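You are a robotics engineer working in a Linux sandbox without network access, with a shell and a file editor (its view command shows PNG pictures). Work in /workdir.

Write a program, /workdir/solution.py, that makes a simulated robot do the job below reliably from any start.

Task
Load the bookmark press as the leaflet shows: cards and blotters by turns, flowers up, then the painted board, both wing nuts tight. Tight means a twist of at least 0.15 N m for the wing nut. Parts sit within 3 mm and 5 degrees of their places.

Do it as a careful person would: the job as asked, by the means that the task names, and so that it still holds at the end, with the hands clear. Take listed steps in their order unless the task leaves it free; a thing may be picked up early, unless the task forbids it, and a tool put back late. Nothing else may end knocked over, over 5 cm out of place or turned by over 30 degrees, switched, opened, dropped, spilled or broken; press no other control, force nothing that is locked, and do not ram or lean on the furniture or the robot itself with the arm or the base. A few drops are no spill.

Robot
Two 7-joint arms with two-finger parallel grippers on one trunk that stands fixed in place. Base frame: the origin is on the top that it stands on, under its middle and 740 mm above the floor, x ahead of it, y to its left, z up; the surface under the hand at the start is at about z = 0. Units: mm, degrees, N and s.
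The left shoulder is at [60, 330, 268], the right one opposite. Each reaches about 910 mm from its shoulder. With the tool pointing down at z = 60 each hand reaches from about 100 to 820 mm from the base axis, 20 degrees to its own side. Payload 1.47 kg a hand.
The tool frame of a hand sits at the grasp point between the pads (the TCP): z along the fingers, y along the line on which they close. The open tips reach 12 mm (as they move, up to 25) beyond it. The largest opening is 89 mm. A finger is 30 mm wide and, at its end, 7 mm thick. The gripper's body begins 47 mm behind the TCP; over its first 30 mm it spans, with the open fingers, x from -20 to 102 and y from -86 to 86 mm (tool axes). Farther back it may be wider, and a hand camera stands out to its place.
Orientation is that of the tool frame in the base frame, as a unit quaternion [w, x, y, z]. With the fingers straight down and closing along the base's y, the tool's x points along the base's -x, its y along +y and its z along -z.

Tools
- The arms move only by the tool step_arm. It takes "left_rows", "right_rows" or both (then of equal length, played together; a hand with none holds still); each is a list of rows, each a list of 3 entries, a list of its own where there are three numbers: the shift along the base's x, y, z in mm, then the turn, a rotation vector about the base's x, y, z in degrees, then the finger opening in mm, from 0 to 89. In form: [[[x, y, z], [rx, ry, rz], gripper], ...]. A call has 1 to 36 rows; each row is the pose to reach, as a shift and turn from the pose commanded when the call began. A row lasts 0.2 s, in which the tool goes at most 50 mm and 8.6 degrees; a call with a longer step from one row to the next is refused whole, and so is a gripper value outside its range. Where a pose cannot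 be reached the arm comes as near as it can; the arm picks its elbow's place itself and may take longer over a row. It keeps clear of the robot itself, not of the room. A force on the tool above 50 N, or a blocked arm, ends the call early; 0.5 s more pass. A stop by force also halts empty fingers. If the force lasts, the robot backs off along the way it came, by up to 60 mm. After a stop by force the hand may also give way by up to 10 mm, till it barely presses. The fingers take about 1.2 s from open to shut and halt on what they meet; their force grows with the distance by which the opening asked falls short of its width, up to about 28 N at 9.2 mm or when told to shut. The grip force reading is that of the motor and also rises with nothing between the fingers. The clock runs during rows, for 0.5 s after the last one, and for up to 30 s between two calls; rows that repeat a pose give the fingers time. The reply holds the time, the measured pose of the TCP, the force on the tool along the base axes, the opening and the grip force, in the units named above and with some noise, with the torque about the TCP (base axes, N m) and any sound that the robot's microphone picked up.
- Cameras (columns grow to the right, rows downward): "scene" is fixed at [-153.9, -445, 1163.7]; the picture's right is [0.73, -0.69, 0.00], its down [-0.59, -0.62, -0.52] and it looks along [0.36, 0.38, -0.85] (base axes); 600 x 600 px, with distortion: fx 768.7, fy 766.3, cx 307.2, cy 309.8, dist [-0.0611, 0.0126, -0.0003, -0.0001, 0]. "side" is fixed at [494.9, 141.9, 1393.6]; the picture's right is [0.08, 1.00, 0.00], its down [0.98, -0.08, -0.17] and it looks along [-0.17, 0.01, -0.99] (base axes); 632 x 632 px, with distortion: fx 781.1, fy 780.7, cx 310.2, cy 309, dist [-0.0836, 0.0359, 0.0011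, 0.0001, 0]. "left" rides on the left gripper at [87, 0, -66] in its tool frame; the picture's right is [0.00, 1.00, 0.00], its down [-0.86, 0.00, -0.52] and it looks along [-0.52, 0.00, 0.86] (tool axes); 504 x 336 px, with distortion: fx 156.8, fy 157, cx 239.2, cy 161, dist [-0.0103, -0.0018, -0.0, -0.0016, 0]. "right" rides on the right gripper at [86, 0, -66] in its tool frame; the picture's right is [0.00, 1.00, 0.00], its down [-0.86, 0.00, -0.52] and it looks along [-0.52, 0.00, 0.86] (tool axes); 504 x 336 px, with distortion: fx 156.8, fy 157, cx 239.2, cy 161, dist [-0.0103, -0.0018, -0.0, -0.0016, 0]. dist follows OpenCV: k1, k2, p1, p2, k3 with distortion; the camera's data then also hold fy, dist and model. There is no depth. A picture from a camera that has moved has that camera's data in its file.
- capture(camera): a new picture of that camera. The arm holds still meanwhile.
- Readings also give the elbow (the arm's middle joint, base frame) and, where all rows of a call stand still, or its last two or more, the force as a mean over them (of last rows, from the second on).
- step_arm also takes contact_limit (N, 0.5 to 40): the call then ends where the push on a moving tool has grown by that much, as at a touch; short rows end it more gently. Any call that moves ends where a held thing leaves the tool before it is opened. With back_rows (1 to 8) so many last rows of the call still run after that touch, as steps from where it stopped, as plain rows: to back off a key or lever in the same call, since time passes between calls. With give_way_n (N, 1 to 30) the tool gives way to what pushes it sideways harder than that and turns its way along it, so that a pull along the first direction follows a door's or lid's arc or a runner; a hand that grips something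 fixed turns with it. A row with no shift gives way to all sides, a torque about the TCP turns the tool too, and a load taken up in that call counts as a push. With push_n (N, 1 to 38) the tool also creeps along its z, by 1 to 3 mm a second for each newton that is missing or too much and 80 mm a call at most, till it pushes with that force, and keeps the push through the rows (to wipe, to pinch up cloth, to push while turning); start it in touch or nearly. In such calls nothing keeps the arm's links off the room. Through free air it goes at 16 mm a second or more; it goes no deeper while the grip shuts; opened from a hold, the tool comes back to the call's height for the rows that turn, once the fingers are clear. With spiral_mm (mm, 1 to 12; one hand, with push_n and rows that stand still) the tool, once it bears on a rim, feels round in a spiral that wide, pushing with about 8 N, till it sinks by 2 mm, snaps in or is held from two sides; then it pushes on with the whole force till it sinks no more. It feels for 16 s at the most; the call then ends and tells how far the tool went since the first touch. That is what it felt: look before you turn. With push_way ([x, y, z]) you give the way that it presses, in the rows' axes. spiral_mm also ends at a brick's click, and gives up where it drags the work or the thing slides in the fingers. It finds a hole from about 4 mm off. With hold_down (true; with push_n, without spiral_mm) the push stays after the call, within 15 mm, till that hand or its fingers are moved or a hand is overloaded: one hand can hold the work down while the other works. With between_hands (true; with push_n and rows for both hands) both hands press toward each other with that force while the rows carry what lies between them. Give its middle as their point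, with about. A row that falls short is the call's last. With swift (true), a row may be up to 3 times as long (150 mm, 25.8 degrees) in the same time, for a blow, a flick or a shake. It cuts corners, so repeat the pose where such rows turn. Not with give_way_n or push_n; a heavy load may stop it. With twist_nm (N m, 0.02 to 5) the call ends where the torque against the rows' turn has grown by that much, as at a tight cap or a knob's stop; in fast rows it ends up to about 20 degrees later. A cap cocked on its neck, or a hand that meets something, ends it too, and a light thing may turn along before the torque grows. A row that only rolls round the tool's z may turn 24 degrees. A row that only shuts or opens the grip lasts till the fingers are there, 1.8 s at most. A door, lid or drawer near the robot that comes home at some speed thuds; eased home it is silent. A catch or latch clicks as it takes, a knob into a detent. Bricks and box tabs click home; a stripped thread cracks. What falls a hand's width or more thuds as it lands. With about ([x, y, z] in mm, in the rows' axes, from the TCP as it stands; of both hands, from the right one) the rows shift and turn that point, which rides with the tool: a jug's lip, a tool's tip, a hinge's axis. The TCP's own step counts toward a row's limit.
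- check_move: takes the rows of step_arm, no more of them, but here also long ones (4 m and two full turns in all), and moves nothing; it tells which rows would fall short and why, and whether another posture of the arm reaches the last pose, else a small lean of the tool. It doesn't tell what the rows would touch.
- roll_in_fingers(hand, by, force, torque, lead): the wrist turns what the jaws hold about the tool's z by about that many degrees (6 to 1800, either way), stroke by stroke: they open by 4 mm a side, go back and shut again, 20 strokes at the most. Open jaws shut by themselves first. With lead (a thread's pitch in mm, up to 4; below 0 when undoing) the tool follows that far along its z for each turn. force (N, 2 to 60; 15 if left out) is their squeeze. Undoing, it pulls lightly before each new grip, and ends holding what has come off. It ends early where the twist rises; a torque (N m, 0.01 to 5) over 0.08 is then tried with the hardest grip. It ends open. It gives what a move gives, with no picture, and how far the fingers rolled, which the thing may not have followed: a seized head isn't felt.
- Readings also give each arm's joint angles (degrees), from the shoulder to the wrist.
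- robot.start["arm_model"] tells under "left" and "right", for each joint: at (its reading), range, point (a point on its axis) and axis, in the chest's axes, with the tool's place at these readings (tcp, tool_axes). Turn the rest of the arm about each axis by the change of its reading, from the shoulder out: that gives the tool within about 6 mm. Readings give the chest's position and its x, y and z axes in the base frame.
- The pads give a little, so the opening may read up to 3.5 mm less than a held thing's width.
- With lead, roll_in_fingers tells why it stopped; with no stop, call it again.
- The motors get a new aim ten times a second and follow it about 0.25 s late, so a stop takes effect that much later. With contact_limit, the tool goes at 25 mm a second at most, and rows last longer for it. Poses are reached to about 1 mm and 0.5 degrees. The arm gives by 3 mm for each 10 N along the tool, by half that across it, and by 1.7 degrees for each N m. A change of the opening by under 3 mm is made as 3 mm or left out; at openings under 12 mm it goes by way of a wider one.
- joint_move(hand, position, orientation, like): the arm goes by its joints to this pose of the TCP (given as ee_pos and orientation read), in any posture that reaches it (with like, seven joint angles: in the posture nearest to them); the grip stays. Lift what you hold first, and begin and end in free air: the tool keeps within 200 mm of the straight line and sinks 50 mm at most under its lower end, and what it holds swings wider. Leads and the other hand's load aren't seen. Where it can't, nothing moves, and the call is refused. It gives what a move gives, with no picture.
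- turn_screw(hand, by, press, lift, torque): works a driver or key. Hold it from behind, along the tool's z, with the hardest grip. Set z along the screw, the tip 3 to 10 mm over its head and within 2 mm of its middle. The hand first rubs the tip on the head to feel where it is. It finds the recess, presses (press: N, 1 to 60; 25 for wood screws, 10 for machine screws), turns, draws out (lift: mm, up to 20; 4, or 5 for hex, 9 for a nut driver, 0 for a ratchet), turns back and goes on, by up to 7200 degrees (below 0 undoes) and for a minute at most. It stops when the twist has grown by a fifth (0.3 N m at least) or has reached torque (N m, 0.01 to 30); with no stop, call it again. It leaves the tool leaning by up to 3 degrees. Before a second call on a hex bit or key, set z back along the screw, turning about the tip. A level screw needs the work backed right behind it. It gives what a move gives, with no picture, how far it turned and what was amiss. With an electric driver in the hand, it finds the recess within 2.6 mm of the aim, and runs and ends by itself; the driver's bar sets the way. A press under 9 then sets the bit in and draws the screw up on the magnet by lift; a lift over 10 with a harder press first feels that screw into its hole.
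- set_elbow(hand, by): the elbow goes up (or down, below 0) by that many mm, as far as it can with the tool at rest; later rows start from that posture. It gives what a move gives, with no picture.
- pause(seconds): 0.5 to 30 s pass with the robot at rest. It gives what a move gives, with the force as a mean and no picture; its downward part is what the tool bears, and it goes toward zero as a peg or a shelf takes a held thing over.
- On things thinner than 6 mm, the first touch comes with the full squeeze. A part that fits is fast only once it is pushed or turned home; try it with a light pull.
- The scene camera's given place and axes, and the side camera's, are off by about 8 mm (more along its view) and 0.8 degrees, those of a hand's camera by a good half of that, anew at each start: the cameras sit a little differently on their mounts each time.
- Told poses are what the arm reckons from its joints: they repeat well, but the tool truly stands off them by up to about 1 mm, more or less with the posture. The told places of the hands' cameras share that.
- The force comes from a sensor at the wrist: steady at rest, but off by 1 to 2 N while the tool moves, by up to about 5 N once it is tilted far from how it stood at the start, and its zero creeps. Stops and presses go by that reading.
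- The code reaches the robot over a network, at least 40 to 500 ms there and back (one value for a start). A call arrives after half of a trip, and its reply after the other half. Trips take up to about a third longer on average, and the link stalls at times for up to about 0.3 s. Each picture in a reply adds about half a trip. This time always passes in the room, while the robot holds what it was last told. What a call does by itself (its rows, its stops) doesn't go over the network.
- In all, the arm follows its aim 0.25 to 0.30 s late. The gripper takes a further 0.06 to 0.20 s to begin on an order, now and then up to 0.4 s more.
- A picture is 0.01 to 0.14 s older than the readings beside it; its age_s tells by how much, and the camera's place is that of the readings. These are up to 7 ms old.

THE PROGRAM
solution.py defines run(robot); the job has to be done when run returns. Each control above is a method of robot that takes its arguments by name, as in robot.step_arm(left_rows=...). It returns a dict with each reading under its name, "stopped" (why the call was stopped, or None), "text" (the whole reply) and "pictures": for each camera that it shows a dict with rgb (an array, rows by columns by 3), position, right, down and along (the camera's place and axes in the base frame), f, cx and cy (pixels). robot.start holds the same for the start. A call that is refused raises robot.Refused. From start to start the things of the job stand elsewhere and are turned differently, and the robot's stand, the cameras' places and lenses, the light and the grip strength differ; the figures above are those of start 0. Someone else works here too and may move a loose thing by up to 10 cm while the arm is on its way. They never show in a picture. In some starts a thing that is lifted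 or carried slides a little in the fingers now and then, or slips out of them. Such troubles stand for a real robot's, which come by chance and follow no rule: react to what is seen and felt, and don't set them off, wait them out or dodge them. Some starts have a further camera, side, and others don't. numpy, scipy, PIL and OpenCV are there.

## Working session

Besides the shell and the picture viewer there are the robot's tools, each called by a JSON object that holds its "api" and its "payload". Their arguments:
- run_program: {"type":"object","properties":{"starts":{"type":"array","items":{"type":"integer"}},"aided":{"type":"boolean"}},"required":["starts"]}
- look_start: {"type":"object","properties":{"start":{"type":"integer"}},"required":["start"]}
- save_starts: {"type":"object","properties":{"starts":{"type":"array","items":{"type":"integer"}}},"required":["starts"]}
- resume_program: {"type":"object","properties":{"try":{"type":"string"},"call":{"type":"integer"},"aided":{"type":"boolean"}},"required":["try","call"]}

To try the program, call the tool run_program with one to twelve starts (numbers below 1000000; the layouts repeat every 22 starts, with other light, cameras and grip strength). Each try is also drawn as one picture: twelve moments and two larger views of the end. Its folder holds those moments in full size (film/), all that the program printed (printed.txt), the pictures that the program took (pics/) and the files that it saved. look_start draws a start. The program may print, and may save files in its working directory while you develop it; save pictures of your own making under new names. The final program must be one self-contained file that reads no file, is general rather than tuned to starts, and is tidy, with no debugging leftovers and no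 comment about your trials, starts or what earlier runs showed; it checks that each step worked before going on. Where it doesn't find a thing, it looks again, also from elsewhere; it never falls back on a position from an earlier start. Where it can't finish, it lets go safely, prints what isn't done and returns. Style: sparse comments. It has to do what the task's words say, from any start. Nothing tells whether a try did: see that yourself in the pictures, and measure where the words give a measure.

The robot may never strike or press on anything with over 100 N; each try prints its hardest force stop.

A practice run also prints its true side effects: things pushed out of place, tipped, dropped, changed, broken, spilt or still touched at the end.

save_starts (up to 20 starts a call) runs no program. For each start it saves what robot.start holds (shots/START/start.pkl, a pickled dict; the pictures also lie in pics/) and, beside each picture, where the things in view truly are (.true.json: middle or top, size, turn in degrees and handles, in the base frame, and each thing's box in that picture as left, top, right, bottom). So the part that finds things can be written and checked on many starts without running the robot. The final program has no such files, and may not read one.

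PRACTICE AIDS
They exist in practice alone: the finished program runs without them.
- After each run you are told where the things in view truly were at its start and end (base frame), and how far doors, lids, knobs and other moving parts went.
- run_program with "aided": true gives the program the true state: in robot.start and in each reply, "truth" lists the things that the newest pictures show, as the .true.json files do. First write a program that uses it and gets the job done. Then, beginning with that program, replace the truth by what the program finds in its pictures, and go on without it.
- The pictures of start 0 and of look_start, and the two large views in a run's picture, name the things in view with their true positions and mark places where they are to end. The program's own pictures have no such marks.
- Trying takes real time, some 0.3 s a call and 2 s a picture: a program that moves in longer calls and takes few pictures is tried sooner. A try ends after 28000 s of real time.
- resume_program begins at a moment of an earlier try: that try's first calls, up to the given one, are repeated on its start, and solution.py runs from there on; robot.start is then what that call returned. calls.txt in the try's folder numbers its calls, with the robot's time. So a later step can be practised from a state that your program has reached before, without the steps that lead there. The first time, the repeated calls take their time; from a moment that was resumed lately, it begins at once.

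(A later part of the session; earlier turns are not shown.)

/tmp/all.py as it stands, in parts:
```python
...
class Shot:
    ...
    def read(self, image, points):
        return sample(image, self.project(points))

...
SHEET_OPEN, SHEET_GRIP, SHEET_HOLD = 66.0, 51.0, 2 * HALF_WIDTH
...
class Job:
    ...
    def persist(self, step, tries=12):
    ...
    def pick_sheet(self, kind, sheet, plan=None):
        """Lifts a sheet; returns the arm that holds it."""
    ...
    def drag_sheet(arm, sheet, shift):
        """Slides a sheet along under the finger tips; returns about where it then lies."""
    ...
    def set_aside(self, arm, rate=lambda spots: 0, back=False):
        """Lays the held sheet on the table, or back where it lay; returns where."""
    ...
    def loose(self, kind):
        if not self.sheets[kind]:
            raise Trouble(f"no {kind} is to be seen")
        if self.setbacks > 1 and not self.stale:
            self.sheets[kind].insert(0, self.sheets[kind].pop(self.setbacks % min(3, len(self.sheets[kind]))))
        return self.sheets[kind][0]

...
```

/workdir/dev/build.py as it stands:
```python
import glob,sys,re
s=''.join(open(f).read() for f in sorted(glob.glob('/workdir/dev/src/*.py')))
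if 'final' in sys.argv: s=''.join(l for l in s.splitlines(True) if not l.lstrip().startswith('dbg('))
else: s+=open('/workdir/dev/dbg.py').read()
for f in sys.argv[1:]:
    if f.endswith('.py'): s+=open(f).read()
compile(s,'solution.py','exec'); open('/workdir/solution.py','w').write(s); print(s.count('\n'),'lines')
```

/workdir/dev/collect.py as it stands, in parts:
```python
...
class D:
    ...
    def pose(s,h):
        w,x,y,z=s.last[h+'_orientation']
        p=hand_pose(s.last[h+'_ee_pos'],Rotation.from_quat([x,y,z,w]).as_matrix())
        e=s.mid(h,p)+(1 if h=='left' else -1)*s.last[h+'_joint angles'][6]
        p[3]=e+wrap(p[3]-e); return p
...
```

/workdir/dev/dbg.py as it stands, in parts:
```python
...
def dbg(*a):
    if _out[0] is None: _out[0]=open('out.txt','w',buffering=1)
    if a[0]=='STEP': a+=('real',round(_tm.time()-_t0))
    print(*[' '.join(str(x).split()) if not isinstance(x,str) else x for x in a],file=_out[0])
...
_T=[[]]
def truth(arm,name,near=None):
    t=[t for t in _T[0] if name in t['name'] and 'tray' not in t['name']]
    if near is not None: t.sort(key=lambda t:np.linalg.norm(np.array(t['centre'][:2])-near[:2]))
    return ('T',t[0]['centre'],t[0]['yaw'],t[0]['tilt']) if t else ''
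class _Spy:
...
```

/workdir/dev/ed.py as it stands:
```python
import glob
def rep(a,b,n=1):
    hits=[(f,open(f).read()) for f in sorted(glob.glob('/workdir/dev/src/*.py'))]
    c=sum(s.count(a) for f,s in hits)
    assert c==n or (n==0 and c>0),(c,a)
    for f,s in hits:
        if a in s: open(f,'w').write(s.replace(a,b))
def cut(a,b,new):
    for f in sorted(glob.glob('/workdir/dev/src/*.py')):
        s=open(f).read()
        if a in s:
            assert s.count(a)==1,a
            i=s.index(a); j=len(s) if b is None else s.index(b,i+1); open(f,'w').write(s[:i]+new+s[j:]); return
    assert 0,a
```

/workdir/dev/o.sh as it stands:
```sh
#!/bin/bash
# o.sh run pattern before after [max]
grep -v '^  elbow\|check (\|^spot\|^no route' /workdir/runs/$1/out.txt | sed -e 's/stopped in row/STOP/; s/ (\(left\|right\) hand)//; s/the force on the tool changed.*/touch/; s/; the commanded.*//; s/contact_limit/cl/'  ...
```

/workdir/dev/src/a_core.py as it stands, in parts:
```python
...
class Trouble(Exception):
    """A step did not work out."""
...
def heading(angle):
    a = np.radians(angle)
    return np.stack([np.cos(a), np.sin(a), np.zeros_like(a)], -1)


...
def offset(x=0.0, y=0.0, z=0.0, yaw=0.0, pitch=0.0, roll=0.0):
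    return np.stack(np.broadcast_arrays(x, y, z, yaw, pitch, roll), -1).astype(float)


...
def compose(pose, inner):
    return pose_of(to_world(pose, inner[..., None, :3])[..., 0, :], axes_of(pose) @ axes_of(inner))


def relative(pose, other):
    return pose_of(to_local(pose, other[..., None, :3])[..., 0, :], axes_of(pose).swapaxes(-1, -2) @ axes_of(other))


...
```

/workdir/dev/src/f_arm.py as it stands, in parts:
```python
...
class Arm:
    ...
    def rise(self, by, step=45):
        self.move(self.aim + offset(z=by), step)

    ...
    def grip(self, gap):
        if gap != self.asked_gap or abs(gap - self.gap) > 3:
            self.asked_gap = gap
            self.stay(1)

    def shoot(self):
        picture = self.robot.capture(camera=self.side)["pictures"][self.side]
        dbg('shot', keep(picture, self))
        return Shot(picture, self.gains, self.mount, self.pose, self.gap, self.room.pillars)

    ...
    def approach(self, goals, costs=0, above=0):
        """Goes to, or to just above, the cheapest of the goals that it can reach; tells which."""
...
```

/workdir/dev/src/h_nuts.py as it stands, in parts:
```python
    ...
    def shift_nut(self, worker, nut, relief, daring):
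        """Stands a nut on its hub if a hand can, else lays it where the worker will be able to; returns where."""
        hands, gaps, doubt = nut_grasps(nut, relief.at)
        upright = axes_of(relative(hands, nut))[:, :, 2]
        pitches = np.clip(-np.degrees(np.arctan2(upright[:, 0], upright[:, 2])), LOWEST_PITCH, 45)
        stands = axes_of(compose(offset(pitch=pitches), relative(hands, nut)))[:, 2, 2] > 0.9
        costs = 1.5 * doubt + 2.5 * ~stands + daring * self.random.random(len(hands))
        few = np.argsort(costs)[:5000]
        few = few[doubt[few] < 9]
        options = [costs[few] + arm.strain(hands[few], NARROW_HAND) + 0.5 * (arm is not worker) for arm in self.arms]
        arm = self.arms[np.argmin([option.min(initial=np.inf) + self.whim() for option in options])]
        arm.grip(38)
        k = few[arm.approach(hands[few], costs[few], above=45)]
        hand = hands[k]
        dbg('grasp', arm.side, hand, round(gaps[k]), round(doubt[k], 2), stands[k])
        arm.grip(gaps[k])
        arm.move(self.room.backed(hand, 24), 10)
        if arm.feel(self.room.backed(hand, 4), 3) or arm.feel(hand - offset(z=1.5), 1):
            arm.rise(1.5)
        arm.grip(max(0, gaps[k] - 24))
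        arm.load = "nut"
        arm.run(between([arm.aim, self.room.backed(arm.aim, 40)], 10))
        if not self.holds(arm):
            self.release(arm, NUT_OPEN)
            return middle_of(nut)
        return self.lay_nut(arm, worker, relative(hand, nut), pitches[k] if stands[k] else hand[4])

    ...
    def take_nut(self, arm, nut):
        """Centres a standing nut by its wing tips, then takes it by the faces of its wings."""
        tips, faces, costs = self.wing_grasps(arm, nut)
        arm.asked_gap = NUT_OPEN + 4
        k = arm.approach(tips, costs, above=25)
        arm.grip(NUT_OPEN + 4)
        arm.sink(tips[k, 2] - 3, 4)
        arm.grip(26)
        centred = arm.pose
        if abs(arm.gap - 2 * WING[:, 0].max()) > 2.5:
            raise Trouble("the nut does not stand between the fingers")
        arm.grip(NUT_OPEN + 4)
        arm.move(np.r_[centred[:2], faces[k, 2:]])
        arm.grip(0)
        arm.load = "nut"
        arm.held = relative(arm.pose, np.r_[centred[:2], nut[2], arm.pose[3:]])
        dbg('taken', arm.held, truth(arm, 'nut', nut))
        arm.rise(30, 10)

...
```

{"api": "run_program", "payload": {"starts": [15,20,37,42], "aided": true}}

```text
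start 15: the program ran to its end; ended at 243 s after 157 calls; force stops 0; side effects: none; picture: runs/027_start15/film.png
truly, at the start (base frame, mm): press base middle [388.0, -115.0, 25.0], turned -149.0 degrees; corrugated card middle [196.0, 136.0, 20.0], turned -95.0 degrees; daisy blotter middle [293.0, -430.0, 19.0], turned -90.0 degrees; corrugated card middle [282.0, 128.0, 20.0], turned -95.0 degrees; fern blotter middle [379.0, -430.0, 19.0], turned -90.0 degrees; corrugated card middle [368.0, 120.0, 20.0], turned -95.0 degrees; painted board middle [406.0, -452.0, 26.0], turned 102.0 degrees; wing nut middle [153.0, -346.0, 5.0], turned 10.0 degrees; wing nut middle [363.0, -635.0, 5.0], turned 23.0 degrees; bookmark press leaflet middle [625.0, -166.0, 133.0], turned -91.0 degrees; card tray middle [282.0, 128.0, 9.0], turned -95.0 degrees; blotter tray middle [355.0, -430.0, 9.0], turned -90.0 degrees
truly, at the end (base frame, mm): press base middle [388.0, -115.0, 25.0], turned -149.0 degrees; corrugated card middle [196.0, 136.0, 20.0], turned -95.0 degrees; daisy blotter middle [293.0, -430.0, 19.0], turned -90.0 degrees; corrugated card middle [282.0, 128.0, 20.0], turned -95.0 degrees; fern blotter middle [379.0, -430.0, 19.0], turned -90.0 degrees; corrugated card middle [368.0, 120.0, 20.0], turned -95.0 degrees; painted board middle [406.0, -452.0, 26.0], turned 102.0 degrees; wing nut middle [565.0, -598.0, 10.0], turned 15.0 degrees; wing nut middle [363.0, -635.0, 5.0], turned 23.0 degrees; blotter tray middle [355.0, -430.0, 9.0], turned -90.0 degrees
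False 1 [ 564.75 -597.72    0.     13.49    0.      0.  ]

start 20: the program ran to its end; ended at 256 s after 157 calls; force stops 0; side effects: none; picture: runs/027_start20/film.png
truly, at the start (base frame, mm): press base middle [289.0, 62.0, 25.0], turned 15.0 degrees; corrugated card middle [223.0, 298.0, 20.0], turned -87.0 degrees; daisy blotter middle [293.0, -230.0, 19.0], turned -90.0 degrees; corrugated card middle [309.0, 302.0, 20.0], turned -87.0 degrees; fern blotter middle [379.0, -230.0, 19.0], turned -90.0 degrees; corrugated card middle [395.0, 305.0, 20.0], turned -87.0 degrees; painted board middle [427.0, -243.0, 26.0], turned 77.0 degrees; wing nut middle [35.0, -84.0, 5.0], turned -103.0 degrees; wing nut middle [123.0, -255.0, 5.0], turned 8.0 degrees; bookmark press leaflet middle [627.0, 62.0, 133.0], turned -91.0 degrees; blotter tray middle [355.0, -230.0, 9.0], turned -90.0 degrees
truly, at the end (base frame, mm): 
False 1 None

start 37: the program ran to its end; ended at 258 s after 153 calls; force stops 0; side effects: none; picture: runs/027_start37/film.png
truly, at the start (base frame, mm): press base middle [388.0, -115.0, 25.0], turned -149.0 degrees; corrugated card middle [196.0, 136.0, 20.0], turned -95.0 degrees; daisy blotter middle [293.0, -430.0, 19.0], turned -90.0 degrees; corrugated card middle [282.0, 128.0, 20.0], turned -95.0 degrees; fern blotter middle [379.0, -430.0, 19.0], turned -90.0 degrees; corrugated card middle [368.0, 120.0, 20.0], turned -95.0 degrees; painted board middle [406.0, -452.0, 26.0], turned 102.0 degrees; wing nut middle [153.0, -346.0, 5.0], turned 10.0 degrees; wing nut middle [363.0, -635.0, 5.0], turned 23.0 degrees; blotter tray middle [355.0, -430.0, 9.0], turned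 -90.0 degrees; bookmark press leaflet middle [625.0, -166.0, 133.0], turned -91.0 degrees; card tray middle [282.0, 128.0, 9.0], turned -95.0 degrees
truly, at the end (base frame, mm): press base middle [388.0, -115.0, 25.0], turned -149.0 degrees; corrugated card middle [196.0, 136.0, 20.0], turned -95.0 degrees; daisy blotter middle [293.0, -430.0, 19.0], turned -90.0 degrees; corrugated card middle [282.0, 128.0, 20.0], turned -95.0 degrees; fern blotter middle [379.0, -430.0, 19.0], turned -90.0 degrees; corrugated card middle [368.0, 120.0, 20.0], turned -95.0 degrees; painted board middle [406.0, -452.0, 26.0], turned 102.0 degrees; wing nut middle [563.0, -595.0, 10.0], turned 15.0 degrees; wing nut middle [363.0, -635.0, 5.0], turned 23.0 degrees; blotter tray middle [355.0, -430.0, 9.0], turned -90.0 degrees
False 1 [ 563.78 -595.31    0.     14.77    0.      0.  ]

start 42: the program ran to its end; ended at 309 s after 193 calls; force stops 0; side effects: none; picture: runs/027_start42/film.png
truly, at the start (base frame, mm): press base middle [289.0, 62.0, 25.0], turned 15.0 degrees; corrugated card middle [223.0, 298.0, 20.0], turned -87.0 degrees; daisy blotter middle [293.0, -230.0, 19.0], turned -90.0 degrees; corrugated card middle [309.0, 302.0, 20.0], turned -87.0 degrees; fern blotter middle [379.0, -230.0, 19.0], turned -90.0 degrees; corrugated card middle [395.0, 305.0, 20.0], turned -87.0 degrees; painted board middle [427.0, -243.0, 26.0], turned 77.0 degrees; wing nut middle [35.0, -84.0, 5.0], turned -103.0 degrees; wing nut middle [123.0, -255.0, 5.0], turned 8.0 degrees; bookmark press leaflet middle [627.0, 62.0, 133.0], turned -91.0 degrees; blotter tray middle [355.0, -230.0, 9.0], turned -90.0 degrees
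truly, at the end (base frame, mm): press base middle [289.0, 62.0, 25.0], turned 15.0 degrees; corrugated card middle [223.0, 298.0, 20.0], turned -87.0 degrees; daisy blotter middle [293.0, -230.0, 19.0], turned -90.0 degrees; corrugated card middle [309.0, 302.0, 20.0], turned -87.0 degrees; fern blotter middle [379.0, -230.0, 19.0], turned -90.0 degrees; corrugated card middle [395.0, 305.0, 20.0], turned -87.0 degrees; painted board middle [427.0, -243.0, 26.0], turned 77.0 degrees; wing nut middle [35.0, -84.0, 5.0], turned -103.0 degrees; wing nut middle [487.0, -455.0, 10.0], turned 150.0 degrees; blotter tray middle [355.0, -230.0, 9.0], turned -90.0 degrees; bookmark press leaflet middle [627.0, 62.0, 133.0], turned -91.0 degrees; card tray middle [309.0, 302.0, 9.0], turned -87.0 degrees
False 2 [ 487.47 -455.65    0.    150.21    0.      0.  ]
```

```bash
cd /workdir && python dev/build.py && for s in 15 20 37 42; do echo == $s; grep '^nut\|^grasp r\|^grasp l\|TROUBLE\|no route\|out of reach' runs/027_start$s/out.txt | cut -c1-170 | tail -14; done
```

```text
1733 lines
== 15
nut right [ 156. -344. 7.] [ 151.77 -338.16 8.61 9.21 0. 113. ] [ 153.1 -346.34 5.09] 0.62 0.0 ('T', [153.0, -346.0, 5.0], 10.0, 113)
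grasp right [ 159.38 -351.02 30.01 159.21 -27. 0. ] 36 2.64 False
nut right [ 565. -600. 7.] [ 564.06 -595.62 6.85 323.87 6.07 92.8 ] [ 558.72 -602.85 6.41] 0.54 0.0 ('T', [559.0, -603.0, 6.0], -37.0, 101)
grasp right [ 548.29 -617.1 25.1 -126.13 65. 0. ] 45 0.23 True
nut right [ 565. -600. 7.] [ 564.75 -597.72 0. 13.49 0. 0. ] [ 564.75 -597.72 9. ] 0.26 0.0 ('T', [565.0, -598.0, 10.0], 15.0, 0)
== 20
nut right [ 118. -254. 7.] [ 121.57 -247.49 8.61 9.05 0. 113. ] [ 122.88 -255.67 5.09] 0.28 0.0 ('T', [123.0, -255.0, 5.0], 8.0, 113)
grasp right [ 126.4 -251.28 29.66 -110.95 -27. 0. ] 43 2.65 False
nut right [ 122.88 -255.67 5.09] [ 116.9 -263.12 8.61 51.79 0. 113. ] [ 123.41 -268.24 5.09] 0.34 0.06 ('T', [124.0, -268.0, 5.0], 52.0, 113)
grasp left [ 141.26 -255.92 27.79 36.79 55. 0. ] 33 2.69 False
nut right [ 123.41 -268.24 5.09] [ 114.99 -283.72 0. 123.73 0. 0. ] [ 114.99 -283.72 9. ] -0.04 0.07 ('T', [146.0, -251.0, 27.0], 38.0, 179)
== 37
nut right [ 148. -348. 7.] [ 152.1 -338.56 8.61 9.12 0. 113. ] [ 153.41 -346.74 5.09] 0.62 0.0 ('T', [153.0, -346.0, 5.0], 10.0, 113)
grasp right [ 159.69 -351.44 30.01 159.12 -27. 0. ] 36 2.64 False
nut right [ 565. -600. 7.] [ 563.22 -596.78 8.61 323.98 0. 113. ] [ 558.35 -603.48 5.09] 0.55 0.0 ('T', [559.0, -603.0, 5.0], -36.0, 113)
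grasp right [ 547.96 -617.77 25.11 -126.02 65. 0. ] 45 0.13 True
nut right [ 565. -600. 7.] [ 563.78 -595.31 0. 14.77 0. 0. ] [ 563.78 -595.31 9. ] 0.33 0.0 ('T', [563.0, -595.0, 10.0], 15.0, 0)
== 42
nut right [ 132. -246. 7.] [ 121.82 -248.33 8.61 9.95 0. 113. ] [ 123.25 -256.49 5.09] 0.34 0.0 ('T', [123.0, -255.0, 5.0], 8.0, 113)
grasp right [ 126.7 -252.04 29.66 -110.05 -27. 0. ] 43 2.65 False
nut right [ 123.25 -256.49 5.09] [ 120.28 -265.4 8.61 57.88 0. 113. ] [ 127.29 -269.8 5.09] 0.36 0.05 ('T', [127.0, -269.0, 5.0], 57.0, 113)
grasp left [ 137.88 -261.11 27.79 42.88 55. 0. ] 33 1.88 False
nut right [ 430. -450. 7.] [ 431.62 -454.13 6.88 148.01 -0.71 98.55] [ 436.32 -446.57 5.54] 0.77 0.0 ('T', [436.0, -446.0, 6.0], 148.0, 101)
grasp right [ 442.87 -436.07 28.99 58.01 45. 0. ] 45 0.12 True
nut right [ 490. -450. 7.] [ 487.47 -455.65 0. 150.21 0. 0. ] [ 487.47 -455.65 9. ] 0.38 0.0 ('T', [487.0, -455.0, 10.0], 150.0, 0)
```

```bash
cd /workdir && python - <<'EOF'
exec(open('/workdir/dev/ed.py').read())
rep("arm.grip(max(0, gaps[k] - 24))","arm.grip(0)")
EOF
cat > dev/x4.py <<'EOF'


def run(robot):
    robot = _Spy(robot)
    job = Job(robot)
    job.persist(job.ready_press)
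    for kind in ('board', 'daisy', 'card'):
        arm = job.pick_sheet(kind, job.loose(kind))
        sheet = job.set_aside(arm)
        job.sheets[kind] = [sheet]
        arm.shoot(); dbg('BEFORE', sheet, truth(arm, kind, sheet))
        sheet = job.drag_sheet(arm, sheet, 20 * heading(sheet[3] + 90))
        arm.shoot(); dbg('AFTER', sheet, truth(arm, kind, sheet))
EOF
python dev/build.py dev/x4.py
```

```text
1746 lines
```

{"api": "run_program", "payload": {"starts": [1,3], "aided": true}}

```text
start 1: the program ran to its end; ended at 273 s after 184 calls; force stops 0; side effects: none; picture: runs/028_start1/film.png
truly, at the start (base frame, mm): press base middle [350.0, 131.0, 25.0], turned -116.0 degrees; corrugated card middle [222.0, 461.0, 20.0], turned -102.0 degrees; daisy blotter middle [293.0, -130.0, 19.0], turned -90.0 degrees; corrugated card middle [306.0, 442.0, 20.0], turned -102.0 degrees; fern blotter middle [379.0, -130.0, 19.0], turned -90.0 degrees; corrugated card middle [390.0, 423.0, 20.0], turned -102.0 degrees; painted board middle [481.0, -165.0, 25.0], turned -34.0 degrees; wing nut middle [196.0, 147.0, 5.0], turned -19.0 degrees; wing nut middle [145.0, -154.0, 5.0], turned 147.0 degrees; blotter tray middle [355.0, -130.0, 9.0], turned -90.0 degrees; bookmark press leaflet middle [624.0, 148.0, 133.0], turned -90.0 degrees
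truly, at the end (base frame, mm): press base middle [350.0, 131.0, 25.0], turned -116.0 degrees; corrugated card middle [222.0, 461.0, 20.0], turned -102.0 degrees; daisy blotter middle [126.0, 114.0, 1.0], turned -75.0 degrees; corrugated card middle [306.0, 442.0, 20.0], turned -102.0 degrees; fern blotter middle [379.0, -130.0, 19.0], turned -90.0 degrees; corrugated card middle [590.0, 545.0, 2.0], turned -87.0 degrees; painted board middle [501.0, -363.0, 6.0], turned -4.0 degrees; wing nut middle [196.0, 147.0, 5.0], turned -19.0 degrees; wing nut middle [145.0, -154.0, 5.0], turned 147.0 degrees; card tray middle [306.0, 442.0, 9.0], turned -102.0 degrees; bookmark press leaflet middle [624.0, 148.0, 133.0], turned -90.0 degrees

start 3: the program ran to its end; ended at 330 s after 188 calls; force stops 0; side effects: none; picture: runs/028_start3/film.png
truly, at the start (base frame, mm): press base middle [305.0, 145.0, 25.0], turned -171.0 degrees; corrugated card middle [242.0, 462.0, 20.0], turned -78.0 degrees; daisy blotter middle [211.0, -82.0, 19.0], turned -104.0 degrees; corrugated card middle [326.0, 479.0, 20.0], turned -78.0 degrees; fern blotter middle [295.0, -102.0, 19.0], turned -104.0 degrees; corrugated card middle [410.0, 497.0, 20.0], turned -78.0 degrees; painted board middle [442.0, -166.0, 19.0], turned -15.0 degrees; wing nut middle [145.0, -27.0, 12.0], turned -121.0 degrees; wing nut middle [140.0, -133.0, 11.0], turned 90.0 degrees; bookmark press leaflet middle [631.0, 132.0, 133.0], turned -90.0 degrees; blotter tray middle [272.0, -96.0, 9.0], turned -104.0 degrees
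truly, at the end (base frame, mm): press base middle [305.0, 145.0, 25.0], turned -171.0 degrees; corrugated card middle [242.0, 462.0, 20.0], turned -78.0 degrees; daisy blotter middle [286.0, -354.0, 1.0], turned 152.0 degrees; corrugated card middle [326.0, 479.0, 20.0], turned -78.0 degrees; fern blotter middle [295.0, -102.0, 19.0], turned -104.0 degrees; corrugated card middle [590.0, 562.0, 2.0], turned -79.0 degrees; painted board middle [528.0, -344.0, 6.0], turned 13.0 degrees; wing nut middle [145.0, -27.0, 12.0], turned -121.0 degrees; wing nut middle [140.0, -133.0, 11.0], turned 90.0 degrees; card tray middle [326.0, 479.0, 9.0], turned -78.0 degrees; bookmark press leaflet middle [631.0, 132.0, 133.0], turned -90.0 degrees
```

```bash
cd /workdir && python dev/build.py && for s in 1 3; do dev/o.sh 028_start$s BEFORE 0 7 3 | cut -c1-150; done
```

```text
1733 lines
BEFORE [ 502.04 -345.34 10. 176.03 0. 0. ] ('T', [502.0, -345.0, 6.0], -4.0, 0)
  r 184.2 [ 505.7 -345.3 54.9 175.87 -0.12 -0.11] 14.4 [-0.3, -0.3, -0.2] 0.01   
  r 186.1 [ 501.3 -355.4 65.1 176.33 -0.22 0.35] 14.4 [0.2, -0.2, -0.6] 0.01   
  r 189.1 [ 501.1 -355.4 37.2 176.33 -0.22 0.35] 14.4 [0.1, -0.1, -0.1] 0.01 {'cl': 3} STOP 12: touch 
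  r 190.4 [ 501.5 -355.5 37. 176.45 -0.11 0.23] 14.4 [-3.4, -0.1, 6.9] 0.04 {'push_n': 5}  
  r 192.5 [ 501.2 -374.9 37.2 176.33 0.23 -0.01] 14.8 [1.4, 1.6, 4.6] -0.01 {'push_n': 5}  
  r 193.6 [ 499.2 -375.2 74.4 176.33 0. 0.11] 14.4 [0.0, -0.3, -0.3] 0.0    #26
AFTER [ 500.66 -365.3 10. 176.03 0. 0. ] ('T', [501.0, -363.0, 6.0], -4.0, 0)
--
BEFORE [112.36 109.41 2.5 -75.32 0. 0. ] ('T', [112.0, 110.0, 1.0], -75.0, 0)
  r 220.3 [111.5 113.2 51.9 -75.37 0.41 -0.03] 13.7 [0.4, -0.2, 0.0] 0.01   
  r 222.2 [121.8 111.5 57.7 -74.89 -0.18 0.14] 13.7 [0.3, 0.2, -0.2] 0.01   
  r 225.4 [122.1 112.2 27.5 -74.89 -0.09 0.07] 13.7 [0.3, -0.5, 0.9] 0.01 {'cl': 3} STOP 11: touch 
  r 226.7 [122. 112.7 27.3 -74.89 -0.02 0.16] 13.7 [0.8, -1.2, 6.3] 0.01 {'push_n': 5}  
  r 228.8 [140.8 117.5 27.7 -74.79 -0.02 0.16] 13.7 [-0.8, -0.5, 3.8] 0.01 {'push_n': 5}  
  r 230.2 [141.5 116.5 65.6 -74.89 -0.09 0.07] 13.7 [0.3, 0.0, 0.0] 0.0    #31
AFTER [131.71 114.48 2.5 -75.32 0. 0. ] ('T', [126.0, 114.0, 1.0], -75.0, 0)
--
BEFORE [570.22 542.44 4. -87.5 0. 0. ] ('T', [570.0, 543.0, 2.0], -87.0, 0)
  l 262.3 [570.3 546.8 51.8 -87.41 -0.08 -0.08] 14.1 [0.1, -0.1, 0.1] 0.0   
  l 264.3 [580.1 542.4 58.5 -87.41 -0.24 -0.09] 14.1 [0.0, 0.2, 0.0] 0.0   
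  l 267.6 [580.7 542.6 29.3 -87.41 -0.08 -0.08] 14.1 [-0.3, -0.1, 0.9] 0.01 {'cl': 3} STOP 12: touch 
  l 268.9 [580.8 542.6 29.2 -87.49 -0.16 -0. ] 14.1 [-1.2, -1.5, 5.6] 0.01 {'push_n': 5}  
  l 271.0 [600.4 544.3 29. -87.41 0. -0.16] 14.1 [-2.3, -0.4, 5.1] 0.01 {'push_n': 5}  
  l 272.3 [600.1 543.5 65.8 -87.41 -0.08 -0.08] 14.1 [0.0, -0.2, 0.3] 0.0    #36
AFTER [590.2 543.31 4. -87.5 0. 0. ] ('T', [590.0, 545.0, 2.0], -87.0, 0)
BEFORE [ 523. -326. 10. 195.15 0. 0. ] ('T', [521.0, -326.0, 6.0], 15.0, 0)
  r 229.5 [ 526.5 -324.6 57.3 -164.71 0.21 0.14] 13.9 [-0.3, 0.2, 0.2] 0.0   
  r 231.5 [ 526. -336.6 65.3 -164.71 0.05 -0.34] 13.9 [-0.4, 0.2, 0.6] 0.01   
  r 234.7 [ 526.1 -336. 37.5 -164.71 0.14 -0.21] 13.9 [-0.4, 0.2, 0.7] 0.01 {'cl': 3} STOP 12: touch 
  r 236.2 [ 526.1 -336.1 37.4 -164.71 0.14 -0.21] 13.9 [-3.6, 0.1, 7.1] 0.0 {'push_n': 5}  
  r 238.4 [ 531.9 -354.1 37.6 -164.6 0.17 -0.44] 13.9 [-1.4, 1.9, 4.7] 0.0 {'push_n': 5}  
  r 240.4 [ 531.2 -355.2 74.9 -164.71 0.14 -0.21] 13.9 [-0.3, 0.3, 0.0] 0.0    #26
AFTER [ 528.22 -345.31 10. 195.15 0. 0. ] ('T', [528.0, -344.0, 6.0], 13.0, 0)
--
BEFORE [ 291.59 -341.24 2.5 151.93 -0. 0. ] ('T', [291.0, -341.0, 1.0], 152.0, 0)
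  r 273.8 [ 294.8 -342.8 52.5 151.98 -0.25 -0.06] 13.9 [-0.2, 0.6, 0.1] -0.01   
  r 276.0 [ 287.3 -350.1 57.9 151.98 0.06 0.22] 13.9 [-0.5, 0.1, 0.1] 0.0   
  r 279.2 [ 287.5 -350.1 28.2 151.98 0.14 0.08] 13.9 [-0.3, 0.3, 0.4] 0.0 {'cl': 3} STOP 11: touch 
  r 280.7 [ 287.6 -350.1 27.8 151.98 0.14 0.08] 13.9 [-2.4, 0.7, 6.1] 0.0 {'push_n': 5}  
  r 282.9 [ 278.7 -367.4 28.1 151.98 0.11 -0.03] 13.9 [-0.1, 1.7, 6.5] 0.0 {'push_n': 5}  
  r 284.2 [ 276.3 -367.7 66.1 151.98 0.06 0.22] 13.9 [-0.3, 0.2, 0.2] 0.0    #31
AFTER [ 282.18 -358.89 2.5 151.93 0. 0. ] ('T', [286.0, -354.0, 1.0], 152.0, 0)
--
BEFORE [569.99 556.65 4. -78.8 0. 0. ] ('T', [569.0, 557.0, 2.0], -79.0, 0)
  l 317.8 [568.2 561. 52.1 -78.8 0.16 0.02] 13.5 [-0.3, 0.1, -0.3] -0.01   
  l 320.8 [581.2 558.4 59.1 -78.72 -0.07 -0.09] 13.5 [-0.3, 0.1, -0.3] 0.0   
  l 324.2 [580.9 558.6 29. -78.72 -0.07 -0.09] 13.5 [-0.4, 0.0, 0.2] 0.0 {'cl': 3} STOP 12: touch 
  l 325.7 [581.7 559. 29.1 -78.72 -0. 0. ] 13.5 [-1.9, -0.1, 6.3] 0.01 {'push_n': 5}  
  l 327.9 [601.5 563. 29.2 -78.72 -0. 0. ] 13.5 [-2.4, -0.4, 4.9] 0.01 {'push_n': 5}  
  l 329.3 [600.2 561.5 65.6 -78.72 -0.07 -0.09] 13.5 [-0.3, -0.2, -0.7] -0.01    #36
AFTER [589.61 560.53 4. -78.8 0. 0. ] ('T', [590.0, 562.0, 2.0], -79.0, 0)
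```

```bash
cd /workdir && cat > dev/drop_sheets.py <<'EOF'


_thread = Job.thread_sheet
_rng = [None]; _dropped = {}
def _thread_drop(self, arm, press):
    rng = _rng[0]
    if _dropped.get(self.layers_wanted, 0) < 1:
        _dropped[self.layers_wanted] = 1
        near = rng.random() < 0.75
        if near:
            k = rng.random() ** 0.7
            hands = compose(offset(*press[:2], 85, press[3]), offset(rng.uniform(-110, 110, 20) * k, rng.uniform(-75, 75, 20), -10 * (k < 0.3), rng.uniform(-40, 40, 20) * k))
        else:
            hands = offset(*arm.pose[:2], 85, arm.pose[3]) + offset(rng.uniform(-100, 100, 20), rng.uniform(-120, 120, 20), 0, rng.uniform(-30, 30, 20))
        arm.approach(hands, np.arange(20) / 3)
        arm.grip(60); arm.grip(SHEET_GRIP)
        arm.rise(60); arm.shoot()
        dbg('DROP', self.layers_wanted, arm.load, relative(press, arm.pose), truth(arm, arm.load, arm.pose), [(t['centre'], t['yaw'], t['tilt']) for t in _T[0] if arm.load in t['name'] and t['tilt'] > 2])
        raise Trouble('dropped')
    return _thread(self, arm, press)
Job.thread_sheet = _thread_drop
_steps = Job.steps
Job.steps = lambda self: list(_steps(self))[:-2]
_persist = Job.persist
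Job.persist = lambda self, step: _persist(self, step, 5)
_run2 = run
def run(robot):
    _rng[0] = np.random.default_rng(int(robot.start['pictures']['right']['f'] * 1000 + robot.start['pictures']['left']['cx'] * 77))
    _run2(robot)
EOF
python dev/build.py dev/drop_sheets.py
```

```text
1762 lines
```

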